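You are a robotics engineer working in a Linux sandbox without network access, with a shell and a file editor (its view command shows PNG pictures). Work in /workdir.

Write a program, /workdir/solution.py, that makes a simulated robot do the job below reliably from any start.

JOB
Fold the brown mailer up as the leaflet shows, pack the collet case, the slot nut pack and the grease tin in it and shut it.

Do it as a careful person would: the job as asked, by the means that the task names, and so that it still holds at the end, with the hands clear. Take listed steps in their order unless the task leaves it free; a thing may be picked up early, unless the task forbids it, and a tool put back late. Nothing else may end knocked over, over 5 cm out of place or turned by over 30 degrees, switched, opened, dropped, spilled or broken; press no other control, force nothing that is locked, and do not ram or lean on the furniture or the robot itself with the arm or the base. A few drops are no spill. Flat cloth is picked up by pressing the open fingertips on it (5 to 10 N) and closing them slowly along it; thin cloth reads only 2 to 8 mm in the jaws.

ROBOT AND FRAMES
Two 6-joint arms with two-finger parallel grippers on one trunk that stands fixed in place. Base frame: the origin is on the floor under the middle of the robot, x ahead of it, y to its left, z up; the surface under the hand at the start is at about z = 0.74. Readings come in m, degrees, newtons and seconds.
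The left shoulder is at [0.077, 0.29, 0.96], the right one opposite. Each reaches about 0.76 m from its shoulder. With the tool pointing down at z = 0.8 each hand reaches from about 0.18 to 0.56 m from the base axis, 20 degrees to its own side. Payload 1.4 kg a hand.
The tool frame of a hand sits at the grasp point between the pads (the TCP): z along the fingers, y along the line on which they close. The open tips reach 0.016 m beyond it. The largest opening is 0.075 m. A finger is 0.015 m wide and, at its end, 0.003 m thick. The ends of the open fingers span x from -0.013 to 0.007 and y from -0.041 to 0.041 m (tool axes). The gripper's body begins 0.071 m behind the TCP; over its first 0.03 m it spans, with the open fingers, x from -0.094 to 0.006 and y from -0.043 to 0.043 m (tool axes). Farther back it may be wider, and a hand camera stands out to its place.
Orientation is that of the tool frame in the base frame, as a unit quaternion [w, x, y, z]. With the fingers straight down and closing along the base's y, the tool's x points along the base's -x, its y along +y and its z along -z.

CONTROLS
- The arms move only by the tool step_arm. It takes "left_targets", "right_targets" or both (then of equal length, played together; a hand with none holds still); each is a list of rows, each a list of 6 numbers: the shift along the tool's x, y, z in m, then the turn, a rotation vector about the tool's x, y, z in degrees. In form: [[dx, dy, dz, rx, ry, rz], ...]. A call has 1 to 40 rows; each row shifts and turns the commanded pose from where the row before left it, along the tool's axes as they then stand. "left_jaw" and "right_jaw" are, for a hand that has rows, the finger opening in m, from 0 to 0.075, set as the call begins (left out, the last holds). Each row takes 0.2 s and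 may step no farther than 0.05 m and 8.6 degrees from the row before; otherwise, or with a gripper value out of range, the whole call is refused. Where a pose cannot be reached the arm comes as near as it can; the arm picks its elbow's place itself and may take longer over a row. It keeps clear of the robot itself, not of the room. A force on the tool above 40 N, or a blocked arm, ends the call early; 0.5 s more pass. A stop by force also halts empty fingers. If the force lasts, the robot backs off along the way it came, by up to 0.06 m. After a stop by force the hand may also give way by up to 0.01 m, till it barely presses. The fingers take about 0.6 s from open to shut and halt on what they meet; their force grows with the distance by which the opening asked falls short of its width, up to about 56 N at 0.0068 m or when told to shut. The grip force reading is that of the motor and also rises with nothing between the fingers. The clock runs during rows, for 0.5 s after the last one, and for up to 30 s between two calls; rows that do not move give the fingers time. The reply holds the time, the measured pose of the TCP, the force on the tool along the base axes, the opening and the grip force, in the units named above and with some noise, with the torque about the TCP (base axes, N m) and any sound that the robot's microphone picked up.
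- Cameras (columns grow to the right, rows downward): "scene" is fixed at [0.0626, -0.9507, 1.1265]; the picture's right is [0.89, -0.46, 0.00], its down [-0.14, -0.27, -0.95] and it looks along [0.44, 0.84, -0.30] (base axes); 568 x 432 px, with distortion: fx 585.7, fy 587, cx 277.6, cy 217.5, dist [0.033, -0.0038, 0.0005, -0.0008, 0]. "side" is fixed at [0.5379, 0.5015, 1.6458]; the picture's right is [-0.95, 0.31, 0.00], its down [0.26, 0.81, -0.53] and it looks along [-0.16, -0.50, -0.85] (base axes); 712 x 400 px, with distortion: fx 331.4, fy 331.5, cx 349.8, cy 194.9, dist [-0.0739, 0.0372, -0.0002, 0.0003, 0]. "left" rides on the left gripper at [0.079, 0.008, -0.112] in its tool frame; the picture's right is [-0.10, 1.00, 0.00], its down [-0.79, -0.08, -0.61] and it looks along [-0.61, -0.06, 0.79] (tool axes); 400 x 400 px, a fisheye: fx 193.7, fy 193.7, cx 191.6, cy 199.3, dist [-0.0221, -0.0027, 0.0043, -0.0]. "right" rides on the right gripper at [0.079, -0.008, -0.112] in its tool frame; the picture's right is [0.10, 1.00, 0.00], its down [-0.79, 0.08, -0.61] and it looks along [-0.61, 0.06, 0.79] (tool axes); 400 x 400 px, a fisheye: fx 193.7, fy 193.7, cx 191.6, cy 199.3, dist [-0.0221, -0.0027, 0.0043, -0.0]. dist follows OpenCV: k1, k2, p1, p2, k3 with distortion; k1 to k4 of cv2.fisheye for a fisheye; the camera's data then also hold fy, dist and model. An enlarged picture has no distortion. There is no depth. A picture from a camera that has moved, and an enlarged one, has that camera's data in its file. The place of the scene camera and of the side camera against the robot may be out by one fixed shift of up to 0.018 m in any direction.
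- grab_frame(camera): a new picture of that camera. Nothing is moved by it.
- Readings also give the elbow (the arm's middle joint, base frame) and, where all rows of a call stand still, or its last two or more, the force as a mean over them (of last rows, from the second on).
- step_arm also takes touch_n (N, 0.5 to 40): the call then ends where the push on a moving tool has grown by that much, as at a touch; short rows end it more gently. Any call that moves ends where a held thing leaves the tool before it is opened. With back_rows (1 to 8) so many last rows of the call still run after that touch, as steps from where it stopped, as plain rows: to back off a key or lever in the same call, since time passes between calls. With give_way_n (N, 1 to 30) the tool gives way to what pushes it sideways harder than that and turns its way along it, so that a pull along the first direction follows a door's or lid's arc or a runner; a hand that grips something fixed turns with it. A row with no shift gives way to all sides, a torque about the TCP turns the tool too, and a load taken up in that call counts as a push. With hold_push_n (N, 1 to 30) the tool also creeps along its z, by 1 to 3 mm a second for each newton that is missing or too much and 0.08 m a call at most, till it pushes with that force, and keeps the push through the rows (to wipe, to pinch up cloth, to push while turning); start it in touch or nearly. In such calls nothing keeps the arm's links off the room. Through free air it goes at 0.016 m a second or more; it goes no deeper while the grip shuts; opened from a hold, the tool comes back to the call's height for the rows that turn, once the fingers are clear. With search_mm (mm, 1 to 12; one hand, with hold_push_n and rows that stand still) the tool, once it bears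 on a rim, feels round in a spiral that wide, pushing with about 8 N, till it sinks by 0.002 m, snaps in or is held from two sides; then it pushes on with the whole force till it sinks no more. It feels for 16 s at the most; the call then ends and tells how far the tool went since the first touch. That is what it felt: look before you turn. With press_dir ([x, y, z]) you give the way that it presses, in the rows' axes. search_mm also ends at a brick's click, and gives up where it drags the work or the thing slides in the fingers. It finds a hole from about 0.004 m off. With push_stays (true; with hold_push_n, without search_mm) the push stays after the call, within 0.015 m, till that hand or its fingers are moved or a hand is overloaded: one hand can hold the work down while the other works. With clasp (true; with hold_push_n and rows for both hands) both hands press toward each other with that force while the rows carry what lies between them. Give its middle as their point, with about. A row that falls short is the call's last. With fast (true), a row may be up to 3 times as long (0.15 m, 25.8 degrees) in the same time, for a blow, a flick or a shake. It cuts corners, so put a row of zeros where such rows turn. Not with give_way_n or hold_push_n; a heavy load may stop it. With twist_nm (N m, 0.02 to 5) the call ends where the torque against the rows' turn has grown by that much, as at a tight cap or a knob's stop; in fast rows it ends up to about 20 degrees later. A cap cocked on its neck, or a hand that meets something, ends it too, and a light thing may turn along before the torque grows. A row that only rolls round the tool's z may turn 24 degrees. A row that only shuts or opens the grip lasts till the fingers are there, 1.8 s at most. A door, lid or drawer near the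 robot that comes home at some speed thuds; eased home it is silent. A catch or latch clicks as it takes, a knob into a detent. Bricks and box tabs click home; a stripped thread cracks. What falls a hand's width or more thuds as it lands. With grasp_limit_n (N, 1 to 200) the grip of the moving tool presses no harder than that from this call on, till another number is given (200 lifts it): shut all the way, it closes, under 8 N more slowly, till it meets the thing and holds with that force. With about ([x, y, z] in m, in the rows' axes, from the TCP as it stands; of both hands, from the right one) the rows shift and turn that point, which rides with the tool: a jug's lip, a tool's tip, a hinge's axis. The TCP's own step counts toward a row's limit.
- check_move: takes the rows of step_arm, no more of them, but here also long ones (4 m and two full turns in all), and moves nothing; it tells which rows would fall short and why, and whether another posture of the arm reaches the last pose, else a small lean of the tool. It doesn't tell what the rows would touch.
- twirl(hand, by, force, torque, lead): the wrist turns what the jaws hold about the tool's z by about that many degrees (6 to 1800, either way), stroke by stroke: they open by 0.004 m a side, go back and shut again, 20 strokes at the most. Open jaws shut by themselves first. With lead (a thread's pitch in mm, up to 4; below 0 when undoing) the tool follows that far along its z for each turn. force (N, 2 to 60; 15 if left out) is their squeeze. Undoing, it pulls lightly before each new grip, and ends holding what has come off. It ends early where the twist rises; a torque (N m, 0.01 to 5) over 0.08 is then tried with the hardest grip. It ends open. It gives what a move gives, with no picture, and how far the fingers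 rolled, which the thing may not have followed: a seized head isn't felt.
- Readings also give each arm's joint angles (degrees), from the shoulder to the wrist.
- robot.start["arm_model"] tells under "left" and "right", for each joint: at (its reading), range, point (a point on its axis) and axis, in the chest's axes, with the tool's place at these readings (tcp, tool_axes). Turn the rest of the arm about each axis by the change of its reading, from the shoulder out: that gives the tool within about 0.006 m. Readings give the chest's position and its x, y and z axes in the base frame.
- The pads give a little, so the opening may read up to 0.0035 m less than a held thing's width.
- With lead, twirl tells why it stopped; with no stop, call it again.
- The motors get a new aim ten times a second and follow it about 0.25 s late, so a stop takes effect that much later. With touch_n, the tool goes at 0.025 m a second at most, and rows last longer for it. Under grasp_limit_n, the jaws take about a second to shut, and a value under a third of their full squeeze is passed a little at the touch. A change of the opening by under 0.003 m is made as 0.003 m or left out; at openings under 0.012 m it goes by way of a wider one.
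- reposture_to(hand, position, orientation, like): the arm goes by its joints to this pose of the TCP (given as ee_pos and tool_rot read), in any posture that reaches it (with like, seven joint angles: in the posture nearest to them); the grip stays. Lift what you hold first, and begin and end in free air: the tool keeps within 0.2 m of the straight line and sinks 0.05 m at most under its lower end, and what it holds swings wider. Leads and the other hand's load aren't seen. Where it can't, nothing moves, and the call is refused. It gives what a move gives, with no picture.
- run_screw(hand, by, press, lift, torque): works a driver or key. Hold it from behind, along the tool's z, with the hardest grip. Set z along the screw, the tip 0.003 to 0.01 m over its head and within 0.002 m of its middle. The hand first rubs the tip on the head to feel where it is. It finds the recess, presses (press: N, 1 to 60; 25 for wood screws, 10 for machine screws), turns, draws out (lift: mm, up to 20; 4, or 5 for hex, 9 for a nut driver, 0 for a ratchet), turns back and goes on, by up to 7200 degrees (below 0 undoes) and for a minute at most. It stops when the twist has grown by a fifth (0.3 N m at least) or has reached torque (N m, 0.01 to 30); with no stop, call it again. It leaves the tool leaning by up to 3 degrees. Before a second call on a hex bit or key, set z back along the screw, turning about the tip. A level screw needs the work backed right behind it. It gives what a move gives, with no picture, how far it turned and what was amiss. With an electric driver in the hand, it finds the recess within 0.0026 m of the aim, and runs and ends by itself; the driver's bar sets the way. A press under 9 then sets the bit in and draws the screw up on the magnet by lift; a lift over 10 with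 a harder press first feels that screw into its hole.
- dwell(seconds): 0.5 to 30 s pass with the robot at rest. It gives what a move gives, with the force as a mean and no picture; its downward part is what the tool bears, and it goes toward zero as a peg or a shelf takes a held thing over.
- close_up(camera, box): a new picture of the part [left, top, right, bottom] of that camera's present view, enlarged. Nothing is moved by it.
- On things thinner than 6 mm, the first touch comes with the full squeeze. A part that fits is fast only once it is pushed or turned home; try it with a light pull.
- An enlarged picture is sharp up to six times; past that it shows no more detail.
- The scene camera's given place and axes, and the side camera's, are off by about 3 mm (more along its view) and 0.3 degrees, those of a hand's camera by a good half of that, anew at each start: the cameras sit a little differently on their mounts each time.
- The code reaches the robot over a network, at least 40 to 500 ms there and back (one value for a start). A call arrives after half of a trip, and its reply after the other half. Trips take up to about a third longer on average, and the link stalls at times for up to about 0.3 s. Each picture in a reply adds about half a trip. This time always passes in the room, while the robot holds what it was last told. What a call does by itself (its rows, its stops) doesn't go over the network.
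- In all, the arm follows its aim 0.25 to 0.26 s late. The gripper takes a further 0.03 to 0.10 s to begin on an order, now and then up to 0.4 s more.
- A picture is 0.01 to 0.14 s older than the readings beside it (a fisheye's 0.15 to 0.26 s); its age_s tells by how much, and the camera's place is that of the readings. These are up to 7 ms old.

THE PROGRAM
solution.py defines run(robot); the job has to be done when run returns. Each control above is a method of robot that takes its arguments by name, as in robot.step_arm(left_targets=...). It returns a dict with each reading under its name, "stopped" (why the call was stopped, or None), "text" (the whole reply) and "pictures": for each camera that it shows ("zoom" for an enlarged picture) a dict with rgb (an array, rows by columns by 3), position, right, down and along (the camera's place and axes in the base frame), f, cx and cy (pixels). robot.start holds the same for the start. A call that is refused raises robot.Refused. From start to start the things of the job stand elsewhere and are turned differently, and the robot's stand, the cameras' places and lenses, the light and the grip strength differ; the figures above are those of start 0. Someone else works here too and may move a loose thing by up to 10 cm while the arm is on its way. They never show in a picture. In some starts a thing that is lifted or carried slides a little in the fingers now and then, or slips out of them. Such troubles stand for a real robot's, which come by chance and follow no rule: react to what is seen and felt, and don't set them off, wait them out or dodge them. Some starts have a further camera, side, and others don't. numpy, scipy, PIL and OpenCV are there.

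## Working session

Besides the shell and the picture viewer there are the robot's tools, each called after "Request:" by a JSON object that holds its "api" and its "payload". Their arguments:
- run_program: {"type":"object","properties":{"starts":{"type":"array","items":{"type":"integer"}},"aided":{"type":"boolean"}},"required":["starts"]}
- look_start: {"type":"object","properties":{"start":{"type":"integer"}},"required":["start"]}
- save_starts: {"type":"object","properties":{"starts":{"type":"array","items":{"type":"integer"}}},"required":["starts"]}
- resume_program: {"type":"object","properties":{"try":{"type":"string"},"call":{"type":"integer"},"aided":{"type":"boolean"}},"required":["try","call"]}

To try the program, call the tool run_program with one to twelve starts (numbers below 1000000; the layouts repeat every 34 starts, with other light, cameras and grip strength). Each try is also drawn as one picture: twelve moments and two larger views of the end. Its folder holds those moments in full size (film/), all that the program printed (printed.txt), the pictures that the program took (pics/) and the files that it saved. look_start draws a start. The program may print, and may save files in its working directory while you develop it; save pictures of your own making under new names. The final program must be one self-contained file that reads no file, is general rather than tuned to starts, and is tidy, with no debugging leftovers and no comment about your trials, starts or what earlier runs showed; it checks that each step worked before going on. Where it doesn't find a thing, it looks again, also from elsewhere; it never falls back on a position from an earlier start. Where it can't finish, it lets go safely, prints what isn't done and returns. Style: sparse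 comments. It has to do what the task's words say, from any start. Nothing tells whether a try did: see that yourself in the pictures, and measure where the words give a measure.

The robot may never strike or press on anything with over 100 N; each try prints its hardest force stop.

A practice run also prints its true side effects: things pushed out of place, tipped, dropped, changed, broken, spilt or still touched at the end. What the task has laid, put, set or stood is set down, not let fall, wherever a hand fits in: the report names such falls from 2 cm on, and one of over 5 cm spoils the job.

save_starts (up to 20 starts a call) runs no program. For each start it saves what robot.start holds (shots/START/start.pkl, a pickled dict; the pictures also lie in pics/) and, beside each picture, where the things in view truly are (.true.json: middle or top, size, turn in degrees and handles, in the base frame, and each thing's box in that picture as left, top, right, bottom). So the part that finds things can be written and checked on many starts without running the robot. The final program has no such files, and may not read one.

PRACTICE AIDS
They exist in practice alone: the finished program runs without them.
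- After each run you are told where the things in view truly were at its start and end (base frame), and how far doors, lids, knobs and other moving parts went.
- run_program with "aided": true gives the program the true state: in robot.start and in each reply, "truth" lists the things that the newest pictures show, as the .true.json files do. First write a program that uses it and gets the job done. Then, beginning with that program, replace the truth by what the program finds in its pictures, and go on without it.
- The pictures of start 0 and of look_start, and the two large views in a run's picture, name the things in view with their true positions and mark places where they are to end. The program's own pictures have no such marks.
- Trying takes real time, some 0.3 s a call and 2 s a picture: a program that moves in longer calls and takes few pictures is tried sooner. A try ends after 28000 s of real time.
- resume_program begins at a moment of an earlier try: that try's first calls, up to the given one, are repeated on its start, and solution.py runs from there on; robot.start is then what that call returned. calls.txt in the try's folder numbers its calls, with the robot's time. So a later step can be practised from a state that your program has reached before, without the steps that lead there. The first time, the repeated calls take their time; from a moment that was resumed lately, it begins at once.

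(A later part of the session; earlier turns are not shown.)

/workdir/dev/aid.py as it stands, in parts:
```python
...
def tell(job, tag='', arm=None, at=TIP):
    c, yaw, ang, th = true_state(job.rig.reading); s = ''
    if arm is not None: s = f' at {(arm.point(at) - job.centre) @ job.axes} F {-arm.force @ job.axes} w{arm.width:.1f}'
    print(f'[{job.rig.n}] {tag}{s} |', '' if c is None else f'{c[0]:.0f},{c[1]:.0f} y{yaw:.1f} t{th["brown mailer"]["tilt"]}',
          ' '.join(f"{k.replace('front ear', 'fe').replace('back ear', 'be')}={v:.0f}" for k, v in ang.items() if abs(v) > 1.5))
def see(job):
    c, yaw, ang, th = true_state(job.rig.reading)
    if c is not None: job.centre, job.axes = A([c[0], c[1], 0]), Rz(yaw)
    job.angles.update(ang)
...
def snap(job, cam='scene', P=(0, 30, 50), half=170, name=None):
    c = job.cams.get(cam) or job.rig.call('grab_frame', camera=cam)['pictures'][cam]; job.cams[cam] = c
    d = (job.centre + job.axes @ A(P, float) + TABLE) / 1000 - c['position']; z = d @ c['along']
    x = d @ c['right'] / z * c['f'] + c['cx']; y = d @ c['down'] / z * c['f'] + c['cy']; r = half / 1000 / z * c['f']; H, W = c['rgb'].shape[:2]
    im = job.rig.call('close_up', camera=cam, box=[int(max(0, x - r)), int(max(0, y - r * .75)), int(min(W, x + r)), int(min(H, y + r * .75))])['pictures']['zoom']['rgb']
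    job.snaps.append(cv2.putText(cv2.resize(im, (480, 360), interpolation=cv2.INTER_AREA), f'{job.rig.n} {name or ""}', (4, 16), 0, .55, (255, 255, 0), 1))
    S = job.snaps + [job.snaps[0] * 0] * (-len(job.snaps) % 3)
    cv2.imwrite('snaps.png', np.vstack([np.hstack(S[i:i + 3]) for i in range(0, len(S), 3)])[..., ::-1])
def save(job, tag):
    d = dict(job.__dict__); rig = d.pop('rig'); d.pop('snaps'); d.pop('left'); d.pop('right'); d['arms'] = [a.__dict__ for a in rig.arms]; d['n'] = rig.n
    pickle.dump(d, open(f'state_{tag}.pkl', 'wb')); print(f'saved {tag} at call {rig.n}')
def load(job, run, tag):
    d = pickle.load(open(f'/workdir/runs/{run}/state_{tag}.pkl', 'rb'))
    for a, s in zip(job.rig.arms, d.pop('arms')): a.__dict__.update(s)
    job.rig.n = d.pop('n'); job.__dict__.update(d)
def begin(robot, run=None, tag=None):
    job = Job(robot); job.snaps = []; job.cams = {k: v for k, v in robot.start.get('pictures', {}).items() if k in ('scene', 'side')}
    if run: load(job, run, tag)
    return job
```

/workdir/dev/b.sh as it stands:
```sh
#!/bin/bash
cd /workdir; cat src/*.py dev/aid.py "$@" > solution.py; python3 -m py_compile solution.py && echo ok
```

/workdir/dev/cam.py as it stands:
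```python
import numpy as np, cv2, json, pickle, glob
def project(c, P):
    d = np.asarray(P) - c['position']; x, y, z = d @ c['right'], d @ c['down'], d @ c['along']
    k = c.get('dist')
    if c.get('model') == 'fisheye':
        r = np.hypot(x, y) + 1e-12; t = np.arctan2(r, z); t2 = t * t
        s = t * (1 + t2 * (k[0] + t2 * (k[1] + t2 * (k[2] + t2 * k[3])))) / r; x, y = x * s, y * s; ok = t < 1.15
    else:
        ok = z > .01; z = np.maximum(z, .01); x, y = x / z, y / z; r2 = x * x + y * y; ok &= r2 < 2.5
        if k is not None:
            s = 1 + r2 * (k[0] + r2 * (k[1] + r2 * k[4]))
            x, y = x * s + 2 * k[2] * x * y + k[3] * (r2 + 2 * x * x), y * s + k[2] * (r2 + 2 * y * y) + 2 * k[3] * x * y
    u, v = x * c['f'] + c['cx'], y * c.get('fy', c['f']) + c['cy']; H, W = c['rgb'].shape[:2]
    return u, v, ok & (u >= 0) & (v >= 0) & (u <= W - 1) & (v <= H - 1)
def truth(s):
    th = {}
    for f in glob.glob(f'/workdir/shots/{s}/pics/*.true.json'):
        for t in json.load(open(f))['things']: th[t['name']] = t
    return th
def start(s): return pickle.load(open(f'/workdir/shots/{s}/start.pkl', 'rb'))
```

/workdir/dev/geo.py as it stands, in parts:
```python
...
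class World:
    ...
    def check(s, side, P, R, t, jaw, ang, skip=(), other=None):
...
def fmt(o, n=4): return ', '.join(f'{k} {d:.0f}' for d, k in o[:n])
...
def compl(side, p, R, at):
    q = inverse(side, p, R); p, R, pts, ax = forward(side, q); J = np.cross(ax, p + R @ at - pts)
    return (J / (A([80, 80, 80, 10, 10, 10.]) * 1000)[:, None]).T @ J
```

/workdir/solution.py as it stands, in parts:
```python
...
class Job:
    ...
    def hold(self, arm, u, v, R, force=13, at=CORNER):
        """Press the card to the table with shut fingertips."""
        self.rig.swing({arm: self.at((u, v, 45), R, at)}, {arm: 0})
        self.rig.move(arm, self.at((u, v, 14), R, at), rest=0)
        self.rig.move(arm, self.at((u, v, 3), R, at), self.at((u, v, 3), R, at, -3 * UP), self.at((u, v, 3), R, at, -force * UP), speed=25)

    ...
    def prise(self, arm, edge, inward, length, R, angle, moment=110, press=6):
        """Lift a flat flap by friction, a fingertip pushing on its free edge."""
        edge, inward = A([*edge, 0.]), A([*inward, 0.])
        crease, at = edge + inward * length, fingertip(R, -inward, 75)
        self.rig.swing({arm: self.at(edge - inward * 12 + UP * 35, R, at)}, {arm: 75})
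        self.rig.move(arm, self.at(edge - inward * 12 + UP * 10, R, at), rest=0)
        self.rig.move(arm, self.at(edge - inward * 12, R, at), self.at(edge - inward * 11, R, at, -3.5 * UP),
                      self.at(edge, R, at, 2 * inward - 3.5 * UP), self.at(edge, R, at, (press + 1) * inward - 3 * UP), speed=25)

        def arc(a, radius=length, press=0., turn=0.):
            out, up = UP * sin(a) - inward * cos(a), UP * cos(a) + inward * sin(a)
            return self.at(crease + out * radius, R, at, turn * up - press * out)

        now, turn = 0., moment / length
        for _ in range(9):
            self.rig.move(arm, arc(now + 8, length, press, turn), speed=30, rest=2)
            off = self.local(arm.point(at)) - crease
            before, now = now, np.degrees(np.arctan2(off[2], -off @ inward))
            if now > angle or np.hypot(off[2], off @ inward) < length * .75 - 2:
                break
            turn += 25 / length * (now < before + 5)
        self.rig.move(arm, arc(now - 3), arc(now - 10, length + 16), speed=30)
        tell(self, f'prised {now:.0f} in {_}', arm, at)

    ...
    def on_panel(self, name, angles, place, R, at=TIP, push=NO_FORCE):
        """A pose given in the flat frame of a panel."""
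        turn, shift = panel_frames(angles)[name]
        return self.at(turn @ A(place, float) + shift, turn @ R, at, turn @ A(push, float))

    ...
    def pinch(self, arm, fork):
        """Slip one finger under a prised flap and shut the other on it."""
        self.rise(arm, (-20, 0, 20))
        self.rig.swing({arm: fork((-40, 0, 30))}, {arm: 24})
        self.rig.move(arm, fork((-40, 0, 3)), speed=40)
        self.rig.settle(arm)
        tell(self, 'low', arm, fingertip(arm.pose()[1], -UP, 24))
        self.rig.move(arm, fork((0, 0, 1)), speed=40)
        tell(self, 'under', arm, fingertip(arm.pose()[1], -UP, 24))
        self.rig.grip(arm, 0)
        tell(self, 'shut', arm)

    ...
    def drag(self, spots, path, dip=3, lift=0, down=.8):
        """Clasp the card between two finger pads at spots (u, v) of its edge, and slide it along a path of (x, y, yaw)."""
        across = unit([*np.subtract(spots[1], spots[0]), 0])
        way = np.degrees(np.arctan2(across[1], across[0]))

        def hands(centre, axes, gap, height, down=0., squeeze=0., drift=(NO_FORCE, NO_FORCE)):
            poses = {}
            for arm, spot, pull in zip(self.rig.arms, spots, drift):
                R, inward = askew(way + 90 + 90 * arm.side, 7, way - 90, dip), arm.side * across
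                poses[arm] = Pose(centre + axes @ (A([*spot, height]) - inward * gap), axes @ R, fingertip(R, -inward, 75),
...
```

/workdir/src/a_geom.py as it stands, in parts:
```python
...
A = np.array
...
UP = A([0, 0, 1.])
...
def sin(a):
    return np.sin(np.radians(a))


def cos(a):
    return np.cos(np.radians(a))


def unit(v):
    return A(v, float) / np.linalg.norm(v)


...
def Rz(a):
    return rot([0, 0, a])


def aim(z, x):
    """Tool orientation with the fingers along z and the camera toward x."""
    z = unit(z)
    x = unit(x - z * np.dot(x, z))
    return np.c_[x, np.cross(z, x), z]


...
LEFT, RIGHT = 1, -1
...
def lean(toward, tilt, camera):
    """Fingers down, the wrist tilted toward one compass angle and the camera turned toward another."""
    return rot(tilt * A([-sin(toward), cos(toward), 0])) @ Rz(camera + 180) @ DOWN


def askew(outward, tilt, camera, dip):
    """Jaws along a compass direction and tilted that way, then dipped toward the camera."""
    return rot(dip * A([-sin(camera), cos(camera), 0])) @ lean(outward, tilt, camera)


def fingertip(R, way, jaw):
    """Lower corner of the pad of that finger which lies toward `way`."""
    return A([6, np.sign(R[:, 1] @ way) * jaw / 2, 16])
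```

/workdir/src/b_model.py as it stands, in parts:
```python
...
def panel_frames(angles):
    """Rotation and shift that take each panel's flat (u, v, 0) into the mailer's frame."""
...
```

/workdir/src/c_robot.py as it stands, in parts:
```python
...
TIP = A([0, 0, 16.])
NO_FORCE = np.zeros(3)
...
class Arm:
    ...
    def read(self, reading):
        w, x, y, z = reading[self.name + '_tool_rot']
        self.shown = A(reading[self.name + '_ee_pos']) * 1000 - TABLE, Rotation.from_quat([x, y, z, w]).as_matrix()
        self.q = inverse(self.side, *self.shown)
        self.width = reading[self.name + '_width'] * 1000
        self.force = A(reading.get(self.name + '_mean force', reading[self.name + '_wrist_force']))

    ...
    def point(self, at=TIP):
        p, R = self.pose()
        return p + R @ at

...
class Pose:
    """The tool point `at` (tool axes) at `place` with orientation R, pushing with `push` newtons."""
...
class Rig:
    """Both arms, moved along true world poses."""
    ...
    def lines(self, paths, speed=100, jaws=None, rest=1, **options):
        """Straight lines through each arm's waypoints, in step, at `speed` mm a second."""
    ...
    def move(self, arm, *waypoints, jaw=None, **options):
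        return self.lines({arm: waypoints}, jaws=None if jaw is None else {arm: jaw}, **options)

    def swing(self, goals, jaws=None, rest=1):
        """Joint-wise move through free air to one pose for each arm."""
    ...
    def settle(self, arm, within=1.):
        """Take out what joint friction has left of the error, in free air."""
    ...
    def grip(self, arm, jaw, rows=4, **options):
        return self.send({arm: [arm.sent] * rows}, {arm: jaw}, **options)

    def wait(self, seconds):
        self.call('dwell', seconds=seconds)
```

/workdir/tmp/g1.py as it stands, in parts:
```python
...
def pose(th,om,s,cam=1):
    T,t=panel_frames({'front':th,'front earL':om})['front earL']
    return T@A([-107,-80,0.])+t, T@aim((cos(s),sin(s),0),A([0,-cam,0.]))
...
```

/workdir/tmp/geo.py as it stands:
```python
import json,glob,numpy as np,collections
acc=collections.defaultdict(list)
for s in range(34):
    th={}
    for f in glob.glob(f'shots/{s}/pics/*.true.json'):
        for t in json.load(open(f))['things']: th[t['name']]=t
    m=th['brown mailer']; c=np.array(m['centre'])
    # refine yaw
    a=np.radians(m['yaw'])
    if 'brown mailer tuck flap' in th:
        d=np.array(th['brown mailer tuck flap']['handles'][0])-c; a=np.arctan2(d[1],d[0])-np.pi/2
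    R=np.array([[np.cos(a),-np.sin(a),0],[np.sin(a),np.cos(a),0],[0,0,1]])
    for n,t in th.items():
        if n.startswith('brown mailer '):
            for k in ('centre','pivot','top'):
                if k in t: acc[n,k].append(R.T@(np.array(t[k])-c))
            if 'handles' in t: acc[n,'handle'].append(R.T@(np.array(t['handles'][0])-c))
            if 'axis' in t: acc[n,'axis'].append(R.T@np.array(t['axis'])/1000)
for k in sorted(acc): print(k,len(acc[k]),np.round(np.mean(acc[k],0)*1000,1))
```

```bash
cd /workdir; cp src/e_steps.py tmp/e_steps_old.py; cat > src/e_steps.py <<'E'


# ---------------------------------------------------------------- folding
# Poses are written for the left hand in the mailer's frame and mirrored for the right.
CORNER = A([6, 0, 16.])
ALONG = A([1, 0, 0.])
END = {LEFT: 'L', RIGHT: 'R'}


class Job:
    def __init__(self, robot):
        self.rig = Rig(robot)
        self.left, self.right = self.rig.arms
        self.centre, self.axes, self.angles = np.zeros(3), np.eye(3), {}

    def other(self, arm):
        return self.right if arm is self.left else self.left

    def at(self, arm, place, R, at=TIP, push=NO_FORCE):
        axes, hand = self.axes * [arm.side, 1, 1], A([1, arm.side, 1])
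        return Pose(self.centre + axes @ place, axes @ R * hand, at * hand, axes @ push)

    def local(self, arm, at=TIP):
        return (arm.point(at * A([1, arm.side, 1])) - self.centre) @ self.axes * [arm.side, 1, 1]

    def on_panel(self, arm, name, angles, place, R, at=TIP, push=NO_FORCE):
        """A pose given in the flat frame of a panel."""
        turn, shift = panel_frames(angles)[name]
        return self.at(arm, turn @ place + shift, turn @ R, at, turn @ push)

    def shift(self, arm, *steps, **options):
        """Let off any push, then move the hand on by these steps without turning it."""
        p, R = arm.pose(arm.goal)
        places = p + R @ TIP + np.cumsum([(0, 0, 0), *steps], 0) * [arm.side, 1, 1] @ self.axes.T
        return self.rig.move(arm, *(Pose(place, R) for place in places), **options)

    def hold(self, arm, u, v, R, force=14, over=45):
        """Press the card to the table with shut fingertips."""
        def pose(height, push=0):
            return self.at(arm, (u, v, height), R, CORNER, -push * UP)

        self.rig.swing({arm: pose(over)}, {arm: 0})
        self.rig.move(arm, pose(14), rest=0)
        self.rig.move(arm, pose(3), pose(3, 3), pose(3, force), speed=25)

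    def unhold(self, arm, by=45):
        self.shift(arm, UP * by, rest=0)

    def prise(self, arm, edge, length, R, angle, moment=110, press=6):
        """Lift a flat flap by friction, a fingertip pushing on its free edge."""
        edge, at = A([*edge, 0.]), fingertip(R, -ALONG, 75)
        crease = edge + ALONG * length

        def flat(gap, height=0, inward=0, down=0):
            return self.at(arm, edge - ALONG * gap + UP * height, R, at, ALONG * inward - UP * down)

        def arc(a, radius=length, press=0., turn=0.):
            out, up = UP * sin(a) - ALONG * cos(a), UP * cos(a) + ALONG * sin(a)
            return self.at(arm, crease + out * radius, R, at, turn * up - press * out)

        self.rig.swing({arm: flat(12, 35)}, {arm: 75})
        self.rig.move(arm, flat(12, 10), rest=0)
        self.rig.move(arm, flat(12), flat(11, 0, 0, 3.5), flat(0, 0, 2, 3.5), flat(0, 0, press + 1, 3), speed=25)
        now, turn = 0., moment / length
        for _ in range(9):
            self.rig.move(arm, arc(min(now + 8, angle + 4), length, press, turn), speed=30, rest=2)
            off = self.local(arm, at) - crease
            before, now = now, np.degrees(np.arctan2(off[2], -off[0]))
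            if now > angle or np.hypot(off[2], off[0]) < length * .75 - 2:
                break
            turn += 25 / length * (now < before + 5)
        self.rig.move(arm, arc(now - 3), arc(now - 10, length + 16), speed=30)
        tell(self, f'prised {now:.0f} in {_}', arm, at)

    def fork(self, panel, angles, spot, skew, push=0, down=0, shift=(0, 0, 0)):
        """The left jaws on both faces of a flap, the fingers turned by `skew` in its plane."""
        pose = self.on_panel(self.left, panel, angles, (*spot, 0), aim((cos(skew), sin(skew), 0), A([0, -1, 0])), TIP, UP * push)
        pose.place += self.axes @ shift
        pose.push -= UP * down
        return pose

    def wing_fork(self, back, lid, wing, *how, **more):
        return self.fork('wingL', {'back': back, 'lid': lid, 'wingL': wing}, (-102, 160), *how, **more)

    def ear_fork(self, front, ear, *how, **more):
        return self.fork('front earL', {'front': front, 'front earL': ear}, (-108, -79), *how, **more)

    def pinch(self, fork):
        """Slip one finger under a prised flap and shut the other on it."""
        rig, arm = self.rig, self.left
        self.shift(arm, (-20, 0, 20))
        rig.swing({arm: fork((-40, 0, 30))}, {arm: 24})
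        rig.move(arm, fork((-40, 0, 3)), speed=40)
        rig.settle(arm)
        rig.move(arm, fork((0, 0, 1)), speed=40)
        rig.grip(arm, 0)
        tell(self, 'shut', arm)

    def raise_front(self):
        rig, L, R = self.rig, self.left, self.right
        rig.swing({L: self.at(L, (-170, -60, 150), lean(-90, 20, -90)), R: self.at(R, (-100, 20, 150), lean(180, 35, 180))})
        self.hold(R, -30, 15, lean(185, 38, 185), 16)
        self.prise(L, (-140, -75), 50, askew(180, 11, -90, 3), 31, 55, 4.5)
        self.pinch(lambda shift: self.ear_fork(0, 35, 18, shift=shift))
        rig.move(L, *(self.ear_fork(*p) for p in ((40, 34, 28), (70, 26, 44), (100, 6, 56), (120, 0, 58), (143, -3, 58, 0, 2))), speed=50)
        tell(self, 'over', L)
        rig.wait(8)
        rig.move(L, self.ear_fork(110, 0, 58), self.ear_fork(86, 0, 58), speed=50)
        rig.grip(L, 30)
        self.shift(L, (-35, 0, 55))
        self.unhold(R)
        tell(self, 'out', L)

    def raise_back(self):
        rig, L, R = self.rig, self.left, self.right
        rig.swing({L: self.at(L, (-170, 100, 150), lean(-90, 20, -90)), R: self.at(R, (-100, 100, 150), lean(225, 40, -90))})
        self.hold(R, -10, 160, lean(225, 28, -90), 13)
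        self.prise(L, (-125.8, 168), 44, askew(180, 13, -90, 22), 31)
        self.pinch(lambda shift: self.wing_fork(0, 0, 33, 10, shift=shift))
        self.unhold(R, 80)
        self.hold(R, -35, -8, lean(180, 35, 180), 14, 80)
        rig.move(L, *(self.wing_fork(*p) for p in ((25, 3, 25, 0, 2), (60, 4, 15, -15, 2), (88, 4, 5, -23, 2))), speed=50)
        tell(self, 'up', L)
        self.shift(R, (0, 0, 20), (-150, 0, 10), rest=0)
        self.hold(R, -185, 0, lean(180, 35, 180), 14, 30)
        tell(self, 'held', R)
        rig.move(L, *(self.wing_fork(*p) for p in ((100, 4, 0, -27, 1, 2), (115, 2, -3, -27, 0, 3), (128, 3, -5, -27, 0, 4),
                                                   (141, 4, -5, -27, 1, 4))), speed=50)
        tell(self, 'over', L)
        rig.wait(8)
        rig.move(L, *(self.wing_fork(*p) for p in ((120, 0, -5, -27, 0, 2), (100, 0, -3, -27, 0, 1), (88, -2, 0, -27))), speed=50)
        rig.grip(L, 30)
        self.shift(L, (-60, -10, 25))
        self.unhold(R, 80)
        tell(self, 'out', L)

    def fold_ear(self, arm, wall):
        """Push an ear round to its stop with the fingertips, so that it comes to rest near square."""
        s, name = (1 if wall == 'back' else -1), wall + ' earL'

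        def pose(a, push=0., radius=36, lift=0):
            late = np.clip((a - 30) / 80, 0, 1)
            R = lean(180 + 42 * late, 57, 270 + 40 * late) if s > 0 else lean(185, 45, 190)
            turn, shift = panel_frames({wall: self.angles[wall], name: a})[name]
            return self.at(arm, turn @ (-90 - radius, s * 76, -5) + shift + UP * lift, R, TIP, turn[:, 2] * push)

        self.rig.swing({arm: pose(-20, 0, 85, 60)}, {arm: 0})
        self.rig.move(arm, pose(-20, 0, 85), pose(-25), speed=60)
        tell(self, 'behind', arm)
        for step in ((0,), (30, 1), (60, 1.5), (90, 1.5), (115, 2), (140, 3)):
            self.rig.move(arm, pose(*step), speed=50)
            tell(self, f'{step}', arm)
        self.rig.wait(8)
        self.rig.move(arm, pose(130), pose(100), pose(70), pose(60, 0, 80, 20), pose(60, 0, 90, 70), speed=60)
        tell(self, 'out', arm)

    def drag(self, spots, path, dip=3, lift=0, down=.8):
        """Clasp the card between two finger pads at spots (u, v) of its edge, and slide it along a path of (x, y, yaw)."""
        across = unit([*np.subtract(spots[1], spots[0]), 0])
        way = np.degrees(np.arctan2(across[1], across[0]))

        def hands(centre, axes, gap, height, down=0., squeeze=0., drift=(NO_FORCE, NO_FORCE)):
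            poses = {}
            for arm, spot, pull in zip(self.rig.arms, spots, drift):
                R, inward = askew(way + 90 + 90 * arm.side, 7, way - 90, dip), arm.side * across
                poses[arm] = Pose(centre + axes @ (A([*spot, height]) - inward * gap), axes @ R, fingertip(R, -inward, 75),
                                  axes @ inward * squeeze + pull - down * UP)
            return poses

        def through(*stages, **options):
            return self.rig.lines({arm: [stage[arm] for stage in stages] for arm in self.rig.arms}, **options)

        here = self.centre, self.axes
        self.rig.swing(hands(*here, 9, 40), {arm: 75 for arm in self.rig.arms})
        through(hands(*here, 9, 10), rest=0)
        through(hands(*here, 9, 0), hands(*here, 9, 0, 3), speed=25)
        through(hands(*here, 0, 0, 3, 2), hands(*here, 0, 0, 2, 6), speed=25)
        stages = [hands(*here, 0, lift, down, 6)]
        for x, y, yaw in path:
            there = A([x, y, 0.]), Rz(yaw)
            steps = [there[0] - here[0] + (there[1] - here[1]) @ [*spot, 0] for spot in spots]
            here = there
            stages.append(hands(*here, 0, lift, down, 6, [(.7 + max(down, 0)) * step / (np.linalg.norm(step) + 2) for step in steps]))
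        through(*stages, speed=60, rest=2)
        self.centre, self.axes = here
        through(hands(*here, 0, 2, 0, 1), hands(*here, 10, 4), hands(*here, 14, 45), speed=50)
E
python3 - <<'E'
import re
s=open('/workdir/dev/aid.py').read()
s=s.replace("s = f' at {(arm.point(at) - job.centre) @ job.axes} F {-arm.force @ job.axes} w{arm.width:.1f}'","s = f' at {job.local(arm, A(at, float)).round().astype(int)} F {(-arm.force @ job.axes * [arm.side, 1, 1]).round().astype(int)} w{arm.width:.1f}'")
open('/workdir/dev/aid.py','w').write(s)
E
cat > dev/x1.py <<'E'
def run(robot):
    job = begin(robot, '035_start9', 'b'); rig = job.rig; L, R = rig.arms
    job.raise_back(); see(job)
    save(job, 'c')
    job.hold(R, -30, 0, lean(180, 38, 180), 14, 80)
    job.fold_ear(L, 'back'); see(job); snap(job, 'side')
    job.fold_ear(L, 'front'); see(job); snap(job, 'side')
    save(job, 'd')
E
dev/b.sh dev/x1.py
```

```text
ok
```

Request:
{"api": "resume_program", "payload": {"try": "035_start9", "call": 39, "aided": true}}

```text
start 9: the program ran to its end; ended at 246 s after 63 calls; force stops 0; side effects: mailer is still touched; picture: runs/036_start9/film.png
truly, at the start (base frame, m): brown mailer middle [0.358, 0.008, 0.741], turned -91.0 degrees; collet case middle [0.331, -0.247, 0.75], turned 106.0 degrees; brown mailer inside top [0.362, 0.008, 0.743], turned -91.0 degrees; slot nut pack middle [0.457, -0.354, 0.751], turned -76.0 degrees; grease tin middle [0.347, 0.286, 0.749], turned -118.0 degrees; brown mailer right inner wall middle [0.354, -0.171, 0.741], turned to 0.0 degrees (shut 90.0, open 0.0); brown mailer right wall top middle [0.354, -0.142, 0.741], turned to 0.0 degrees (shut 90.0, open 0.0); brown mailer left front ear middle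 [0.281, 0.123, 0.741], turned to -0.0 degrees (shut 90.0, open 0.0); brown mailer left outer wall middle [0.361, 0.128, 0.741], turned to -0.0 degrees (shut 90.0, open 0.0); brown mailer left wall top middle [0.361, 0.158, 0.741], turned to 0.0 degrees (shut 90.0, open 0.0); brown mailer right outer wall middle [0.355, -0.112, 0.741], turned to -0.0 degrees (shut 90.0, open 0.0); brown mailer left inner wall middle [0.362, 0.187, 0.741], turned to 0.0 degrees (shut 90.0, open 0.0); brown mailer front wall middle [0.278, 0.01, 0.741], turned to 0.0 degrees (shut 90.0, open 0.0); brown mailer right front ear middle [0.276, -0.104, 0.741], turned to -0.0 degrees (shut 90.0, open 0.0); brown mailer right back ear middle [0.434, -0.107, 0.741], turned to 0.0 degrees (shut 90.0, open 0.0); brown mailer left back ear middle [0.44, 0.12, 0.741], turned to 0.0 degrees (shut 90.0, open 0.0)
truly, at the end (base frame, m): brown mailer middle [0.388, 0.04, 0.741], turned -87.0 degrees; collet case middle [0.331, -0.247, 0.75], turned 106.0 degrees; brown mailer inside top [0.392, 0.04, 0.743], turned -87.0 degrees; slot nut pack middle [0.457, -0.354, 0.751], turned -76.0 degrees; grease tin middle [0.347, 0.286, 0.749], turned -118.0 degrees; brown mailer back wall middle [0.453, 0.043, 0.766], turned to 65.9 degrees (shut 90.0, open 0.0); brown mailer front wall middle [0.326, 0.036, 0.766], turned to 70.9 degrees (shut 90.0, open 0.0); brown mailer right outer wall middle [0.395, -0.08, 0.742], turned to 0.1 degrees (shut 90.0, open 0.0); brown mailer left lid wing middle [0.479, 0.146, 0.839], turned to -0.4 degrees (shut 90.0, open 0.0); brown mailer right back ear middle [0.459, -0.07, 0.764], turned to 0.0 degrees (shut 90.0, open 0.0); brown mailer right front ear middle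 [0.332, -0.077, 0.765], turned to -1.0 degrees (shut 90.0, open 0.0); brown mailer left back ear middle [0.425, 0.136, 0.774], turned to 80.8 degrees (shut 90.0, open 0.0); brown mailer left wall top middle [0.379, 0.189, 0.742], turned to 0.2 degrees (shut 90.0, open 0.0); brown mailer right wall top middle [0.397, -0.11, 0.742], turned to -0.4 degrees (shut 90.0, open 0.0); brown mailer left inner wall middle [0.377, 0.218, 0.743], turned to 0.2 degrees (shut 90.0, open 0.0); brown mailer left front ear middle [0.343, 0.128, 0.773], turned to 88.4 degrees (shut 90.0, open 0.0)
truly, parts that move: brown mailer right inner wall turns from 90 (shut) to 0 (open) degrees: 0 at the start, 0 to 0.5 on the way, 0.4 at the end; brown mailer right wall top turns from 90 (shut) to 0 (open) degrees: 0 at the start, -0.4 to 1.2 on the way, -0.4 at the end; brown mailer left front ear turns from 90 (shut) to 0 (open) degrees: -0 at the start, -4 to 149 on the way, 88.4 at the end; brown mailer left outer wall turns from 90 (shut) to 0 (open) degrees: -0 at the start, -1.3 to 0.9 on the way, 0.8 at the end; brown mailer left wall top turns from 90 (shut) to 0 (open) degrees: 0 at the start, 0 to 0.2 on the way, 0.2 at the end; brown mailer right outer wall turns from 90 (shut) to 0 (open) degrees: -0 at the start, -0 to 2.9 on the way, 0.1 at the end; brown mailer left inner wall turns from 90 (shut) to 0 (open) degrees: 0 at the start, 0 to 0.2 on the way, 0.2 at the end; brown mailer front wall turns from 90 (shut) to 0 (open) degrees: 0 at the start, 0 to 139 on the way, 70.9 at the end
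[54] prised 38 in 6 at [-137  164   24] F [ 0 -2  0] w74.5 | 397,48 y-91.4 t0 wingL=13
[62] shut at [-103  160   13] F [1 0 0] w2.2 | 397,48 y-91.4 t0 wingL=32
  [67] text: the right forearm leant on something, up to 5 N
[67] up at [-105   54  109] F [ 3 -6  2] w2.2 | 395,48 y-90.2 t3 front=82 back=83 lid=6 wingL=6 outerR=3
  [68] text: the right forearm leant on something, up to 4 N
[71] held at [-182    0    3] F [  0   0 -16] w0.0 | 389,39 y-86.7 t3 front=82 back=79 lid=10 outerR=2
[72] over at [-99 -39  66] F [ 4  0 -4] w2.2 | 388,39 y-86.7 t1 front=82 back=137 lid=8 feL=3 beL=-2 wingL=-7 beR=-3
[77] out at [-163   51  133] F [-2  1  0] w30.0 | 388,39 y-86.5 t0 front=82 back=79
saved c at call 77
[82] behind at [-122   77   18] F [ 1 -1  1] w0.0 | 388,39 y-86.5 t0 front=82 back=79
[83] (0,) at [-127   63   21] F [ 0 -2  0] w0.0 | 388,39 y-86.5 t0 front=82 back=79 beL=8
[84] (30, 1) at [-126   46   26] F [ 1 -2  0] w0.0 | 388,39 y-86.5 t0 front=82 back=80 feL=3 beL=33
[85] (60, 1.5) at [-113   27   29] F [ 0 -2  0] w0.0 | 388,39 y-86.5 t0 front=82 back=80 feL=3 beL=65
[86] (90, 1.5) at [-95  22  31] F [ 1 -1  1] w0.0 | 388,39 y-86.5 t0 front=82 back=79 feL=3 beL=93
[87] (115, 2) at [-79  25  33] F [ 1  0 -1] w0.0 | 388,39 y-86.5 t0 front=82 back=75 feL=3 beL=115
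[88] (140, 3) at [-67  41  36] F [ 0  2 -1] w0.0 | 388,39 y-86.5 t0 front=82 back=66 feL=3 beL=136
[90] out at [-141  -15  108] F [-1  0  0] w0.0 | 388,39 y-86.5 t0 front=82 back=66 feL=3 beL=81
[93] behind at [-123  -77   20] F [1 0 0] w0.0 | 388,40 y-86.5 t0 front=82 back=66 feL=3 beL=81
[94] (0,) at [-128  -62   22] F [ 0  2 -1] w0.0 | 388,40 y-86.5 t0 front=82 back=66 feL=7 beL=81
[95] (30, 1) at [-125  -45   24] F [-1  2  0] w0.0 | 388,40 y-86.5 t0 front=86 back=66 feL=28 beL=81
[96] (60, 1.5) at [-113  -29   27] F [ 1  2 -1] w0.0 | 388,40 y-86.5 t0 front=88 back=66 feL=59 beL=81
[97] (90, 1.5) at [-96 -21  29] F [1 1 0] w0.0 | 388,40 y-86.5 t0 front=82 back=66 feL=91 beL=81
[98] (115, 2) at [-78 -27  29] F [1 0 0] w0.0 | 388,40 y-86.5 t0 front=77 back=66 feL=119 beL=81
[99] (140, 3) at [-65 -43  26] F [ 0 -2  0] w0.0 | 388,40 y-86.5 t0 front=71 back=66 feL=148 beL=81
[101] out at [-142   17  102] F [0 0 0] w0.0 | 388,40 y-86.5 t0 front=71 back=66 feL=88 beL=81
saved d at call 102
```

```bash
cd /workdir; cat > tmp/s1.py <<'E'
exec(open('/workdir/dev/geo.py').read())
M=A([-1,1,1])
def chk(side,P,R,at,jaw,ang,xc=397,y=48,skip=('tip',),other=None):
    if side<0: P=A(P)*M; R=(R.T*M).T*[1,-1,1]; at=at*[1,-1,1]
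    return World(xc,y).check(side,P,R,at,jaw,ang,skip,other)
if __name__=='__main__':
  for x in ((180,35,180),(195,35,195),(200,38,190),(205,35,200),(200,42,200)):
    for P in ((-35,-8,3),(-45,-5,3),(-35,0,3)):
        o=chk(-1,P,lean(*x),CORNER,0,dict(front=82,back=86,lid=8),skip=('tip',('f','base'),('fp','table'),('fm','table')))
        p,R=World(397,48).pose(A(P)*M,(lean(*x).T*M).T*[1,-1,1],CORNER)
        print(x,P,fmt(o,5),(compl(-1,p,R,CORNER)@[0,0,-14]).round())
E
python3 tmp/s1.py; ls runs/036_start9/film; grep -n "forearm" -r runs/*/printed.txt | head
```

```text
(180, 35, 180) (-35, -8, 3) arm-tuck -1, body-front 14, body-lid 15, arm-lid 19, body-wingR 19 [-38. -44. -53.]
(180, 35, 180) (-45, -5, 3) arm-tuck 2, body-lid 12, body-wingR 15, body-front 16, body-front earR 17 [-38. -42. -52.]
(180, 35, 180) (-35, 0, 3) arm-tuck 5, body-lid 7, body-wingR 11, arm-lid 16, body-tuck 17 [-39. -43. -54.]
(195, 35, 195) (-35, -8, 3) arm-tuck 5, body-lid 8, body-front 10, body-tuck 18, fp-front 21 [-45. -47. -57.]
(195, 35, 195) (-45, -5, 3) body-lid 5, arm-tuck 6, body-front 11, body-tuck 17, body-front earR 18 [-46. -46. -56.]
(195, 35, 195) (-35, 0, 3) arm-tuck -0, body-lid -0, body-front 13, body-tuck 15, fm-lid 18 [-46. -47. -58.]
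(200, 38, 190) (-35, -8, 3) body-front 5, arm-tuck 10, fp-front 15, body-front earR 18, fp-front earR 22 [-52. -51. -64.]
(200, 38, 190) (-45, -5, 3) body-front 3, arm-tuck 6, body-front earR 10, fp-front 18, fp-front earR 19 [-52. -50. -62.]
(200, 38, 190) (-35, 0, 3) arm-tuck 3, body-front 4, body-lid 15, body-front earR 19, body-tuck 21 [-53. -51. -65.]
(205, 35, 200) (-35, -8, 3) body-front 9, arm-tuck 10, body-lid 11, fp-front 15, body-tuck 20 [-50. -49. -60.]
(205, 35, 200) (-45, -5, 3) arm-tuck 6, body-lid 8, body-front 8, fp-front 18, body-tuck 18 [-51. -48. -59.]
(205, 35, 200) (-35, 0, 3) body-lid 3, arm-tuck 4, body-front 8, body-tuck 15, fm-lid 19 [-51. -49. -61.]
(200, 42, 200) (-35, -8, 3) body-front 6, arm-tuck 7, body-lid 11, fp-front 14, body-front earR 18 [-52. -52. -66.]
(200, 42, 200) (-45, -5, 3) body-front 5, arm-tuck 5, body-lid 8, body-front earR 12, fp-front 17 [-52. -50. -65.]
(200, 42, 200) (-35, 0, 3) body-lid 3, arm-tuck 3, body-front 5, body-tuck 15, fm-lid 19 [-52. -51. -67.]
00_0s.png
01_19s.png
02_31s.png
03_49s.png
04_74s.png
05_97s.png
06_110s.png
07_132s.png
08_160s.png
09_191s.png
10_217s.png
11_246s.png
runs/036_start9/printed.txt:3:  [67] text: the right forearm leant on something, up to 5 N
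runs/036_start9/printed.txt:5:  [68] text: the right forearm leant on something, up to 4 N
```

View /workdir/runs/036_start9/film.png

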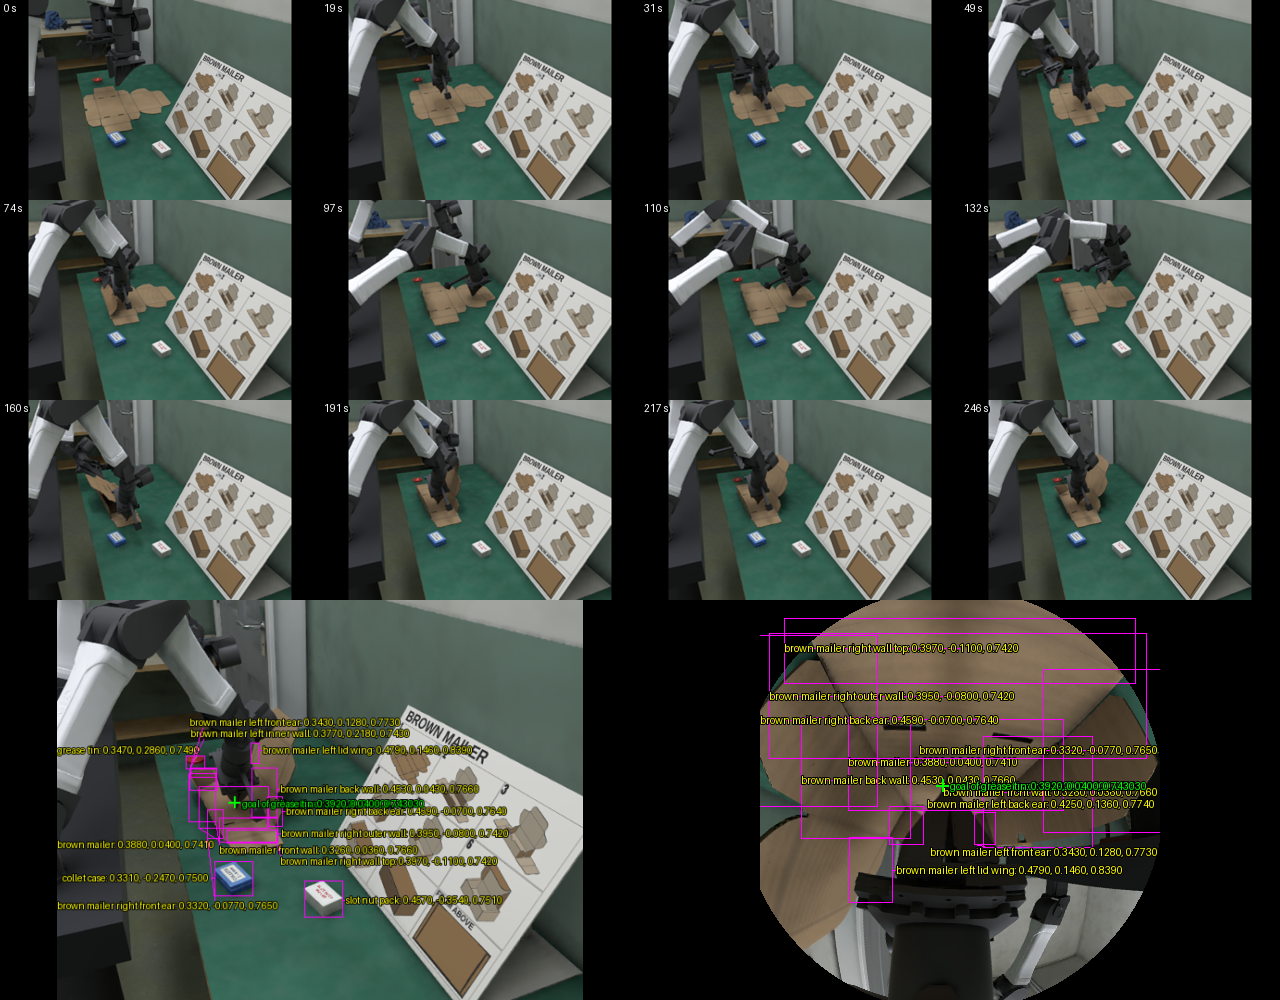

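```bash
cd /workdir; ls tmp | head -80; python3 - <<'E'
exec(open('/workdir/dev/cam.py').read())
names=set()
for s in range(34): names|=set(truth(s))
print([n for n in names if not n.startswith('brown mailer ')])
print(json.load(open(glob.glob('/workdir/shots/0/pics/*scene.true.json')[0])).keys())
E
```

```text
a.png
b.png
cal1.pkl
cal1.py
cal2.py
cal3.py
cal4.py
e_steps_old.py
fit0.py
fix9.pkl
g1.py
geo.py
k.py
left0.png
left1.png
left2.png
rect.py
s1.py
s_ear.py
s_ear2.py
side0.png
side1.png
side2.png
t1.py
t2.py
t3.py
top.py
['brown mailer', 'slot nut pack', 'grease tin', 'collet case', 'leaflet']
dict_keys(['time_s', 'things'])
```

```bash
cd /workdir; cat tmp/top.py | head -40; python3 - <<'E'
exec(open('/workdir/dev/cam.py').read())
print(truth(0)['leaflet'])
for s in range(34):
    t=truth(s); l=t.get('leaflet'); m=t['brown mailer']; f=lambda n:'%4.0f %4.0f'%tuple(np.array(t[n]['centre'][:2])*1000) if n in t else '   -    -'
    print(s,'leaf',f('leaflet'),l and l['yaw'],'| mailer',f('brown mailer'),m['yaw'],'| case',f('collet case'),'| nuts',f('slot nut pack'),'| tin',f('grease tin'), 'side' in start(s)['pictures'])
E
```

```text
import sys; sys.path.insert(0,'dev')
from cam import *
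S=250
X,Y=np.meshgrid(np.arange(1.0,0,-1/S),np.arange(.8,-.8,-1/S),indexing='ij')
P=np.stack([X,Y,np.full_like(X,.74)],-1)
tiles=[]
for s in range(34):
    d=start(s); out=np.zeros(X.shape+(3,),np.uint8); best=np.zeros(X.shape)
    for n in ('scene','right','left','side'):
        c=d['pictures'][n]; u,v,ok=project(c,P)
        im=cv2.remap(c['rgb'],u.astype('f4'),v.astype('f4'),cv2.INTER_LINEAR)
        h=cv2.cvtColor(im,cv2.COLOR_RGB2HSV)
        sc=ok*(1+2*((h[...,1]>70)&(h[...,2]>35))+.1*('scene','right','left','side').index(n))
        m=sc>best; out[m]=im[m]; best[m]=sc[m]
    for x in np.arange(.1,1,.1): cv2.line(out,(0,int((1-x)*S)),(8 if round(x*10)%5 else 20,int((1-x)*S)),(255,255,0))
    cv2.line(out,(int(.8*S),0),(int(.8*S),10),(255,255,0))
    cv2.putText(out,str(s),(25,20),0,.6,(255,255,0),2); tiles.append(out)
tiles+=[tiles[0]*0]*2
for k in range(1):
    W=np.vstack([np.hstack(tiles[i*5:i*5+5]) for i in range(7)])
    cv2.imwrite('tmp/a.png',W[...,::-1])Traceback (most recent call last):
  File "<stdin>", line 2, in <module>
KeyError: 'leaflet'
```

```bash
cd /workdir; python3 - <<'E'
exec(open('/workdir/dev/cam.py').read())
p=0
for s in range(34):
    t=truth(s); l=t.get('leaflet'); m=t['brown mailer']; f=lambda n:'%4.0f %4.0f'%tuple(np.array(t[n]['centre'][:2])*1000) if n in t else '   -    -'
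    if l and not p: print(l); p=1
    print(s,'leaf',f('leaflet'),l and l['yaw'],'| mailer',f('brown mailer'),m['yaw'],'| case',f('collet case'),'| nuts',f('slot nut pack'),'| tin',f('grease tin'))
E
python3 tmp/top.py
```

```text
0 leaf    -    - None | mailer  486   77 42.0 | case  410 -392 | nuts  381 -187 | tin  581  349
1 leaf    -    - None | mailer  347  -20 -66.0 | case  295 -468 | nuts  256 -348 | tin  246  261
2 leaf    -    - None | mailer  283  -72 -112.0 | case  224 -449 | nuts  312 -319 | tin  291  329
3 leaf    -    - None | mailer  487  -63 -45.0 | case  449 -235 | nuts  445 -448 | tin  465  199
4 leaf    -    - None | mailer  405   30 28.0 | case  373 -226 | nuts  225 -219 | tin  267  380
5 leaf    -    - None | mailer  312  102 -85.0 | case  511  -63 | nuts  349 -186 | tin  267  401
6 leaf    -    - None | mailer  261  -83 -70.0 | case  414 -290 | nuts  319 -429 | tin  320  252
7 leaf    -    - None | mailer  259  145 -93.0 | case  298 -142 | nuts  473  -68 | tin  419  348
8 leaf    -    - None | mailer  318  165 171.0 | case  482   22 | nuts  362 -258 | tin  405  390
9 leaf    -    - None | mailer  358    8 -91.0 | case  331 -247 | nuts  457 -354 | tin  347  286
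10 leaf    -    - None | mailer  462  123 64.0 | case  330 -218 | nuts  427 -277 | tin  360  404
11 leaf    -    - None | mailer  483  -13 4.0 | case  341 -343 | nuts  430 -340 | tin  393  303
12 leaf    -    - None | mailer  456   70 -55.0 | case  560 -201 | nuts  517 -304 | tin  515  345
13 leaf    -    - None | mailer  420  181 -179.0 | case  329 -203 | nuts  561 -130 | tin  273  359
14 leaf    -    - None | mailer  471   86 -106.0 | case  407 -242 | nuts  565 -134 | tin  515  403
15 leaf    -    - None | mailer  421  -93 23.0 | case  416 -319 | nuts  337 -385 | tin  332  259
16 leaf    -    - None | mailer  466   47 -156.0 | case  488 -251 | nuts  407 -245 | tin  347  173
17 leaf    -    - None | mailer  412  118 -18.0 | case  312 -294 | nuts  395 -338 | tin  286  376
18 leaf    -    - None | mailer  427  100 -114.0 | case  368 -299 | nuts  328 -195 | tin  410  361
19 leaf    -    - None | mailer  385  -59 -74.0 | case  352 -327 | nuts  366 -431 | tin  261  166
20 leaf    -    - None | mailer  394 -172 -45.0 | case  290 -430 | nuts  320 -340 | tin  322  186
21 leaf    -    - None | mailer  497   42 -106.0 | case  365 -291 | nuts  443 -323 | tin  566  313
22 leaf    -    - None | mailer  352   64 -93.0 | case  297 -332 | nuts  280 -157 | tin  470  344
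23 leaf    -    - None | mailer  562   44 112.0 | case  430 -187 | nuts  442 -283 | tin  354  423
{'name': 'leaflet', 'centre': [0.668, -0.449, 0.873], 'size': [0.42, 0.193, 0.265], 'yaw': -88.0, 'tilt': 0, 'foot_top_z': [0.74, 1.005], 'box': [-12, 221, 105, 345]}
24 leaf  668 -449 -88.0 | mailer  498   36 -31.0 | case  424 -156 | nuts  520 -168 | tin  371  281
25 leaf  460 -486 -103.0 | mailer  367  -35 -25.0 | case  222 -348 | nuts  253 -206 | tin  238  280
26 leaf    -    - None | mailer  385   98 -134.0 | case  434 -309 | nuts  397 -187 | tin  376  295
27 leaf    -    - None | mailer  358  118 -72.0 | case  443 -135 | nuts  323 -162 | tin  300  427
28 leaf    -    - None | mailer  368  208 56.0 | case  410 -129 | nuts  299  -48 | tin  238  478
29 leaf    -    - None | mailer  377    4 -114.0 | case  439 -248 | nuts  344 -270 | tin  379  264
30 leaf    -    - None | mailer  414  -24 -75.0 | case  446 -271 | nuts  618 -183 | tin  639  202
31 leaf    -    - None | mailer  413  152 2.0 | case  283 -217 | nuts  461  -67 | tin  290  496
32 leaf    -    - None | mailer  420   22 -68.0 | case  411 -319 | nuts  320 -344 | tin  485  312
33 leaf    -    - None | mailer  423  100 -17.0 | case  279 -213 | nuts  311  -92 | tin  442  420
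```

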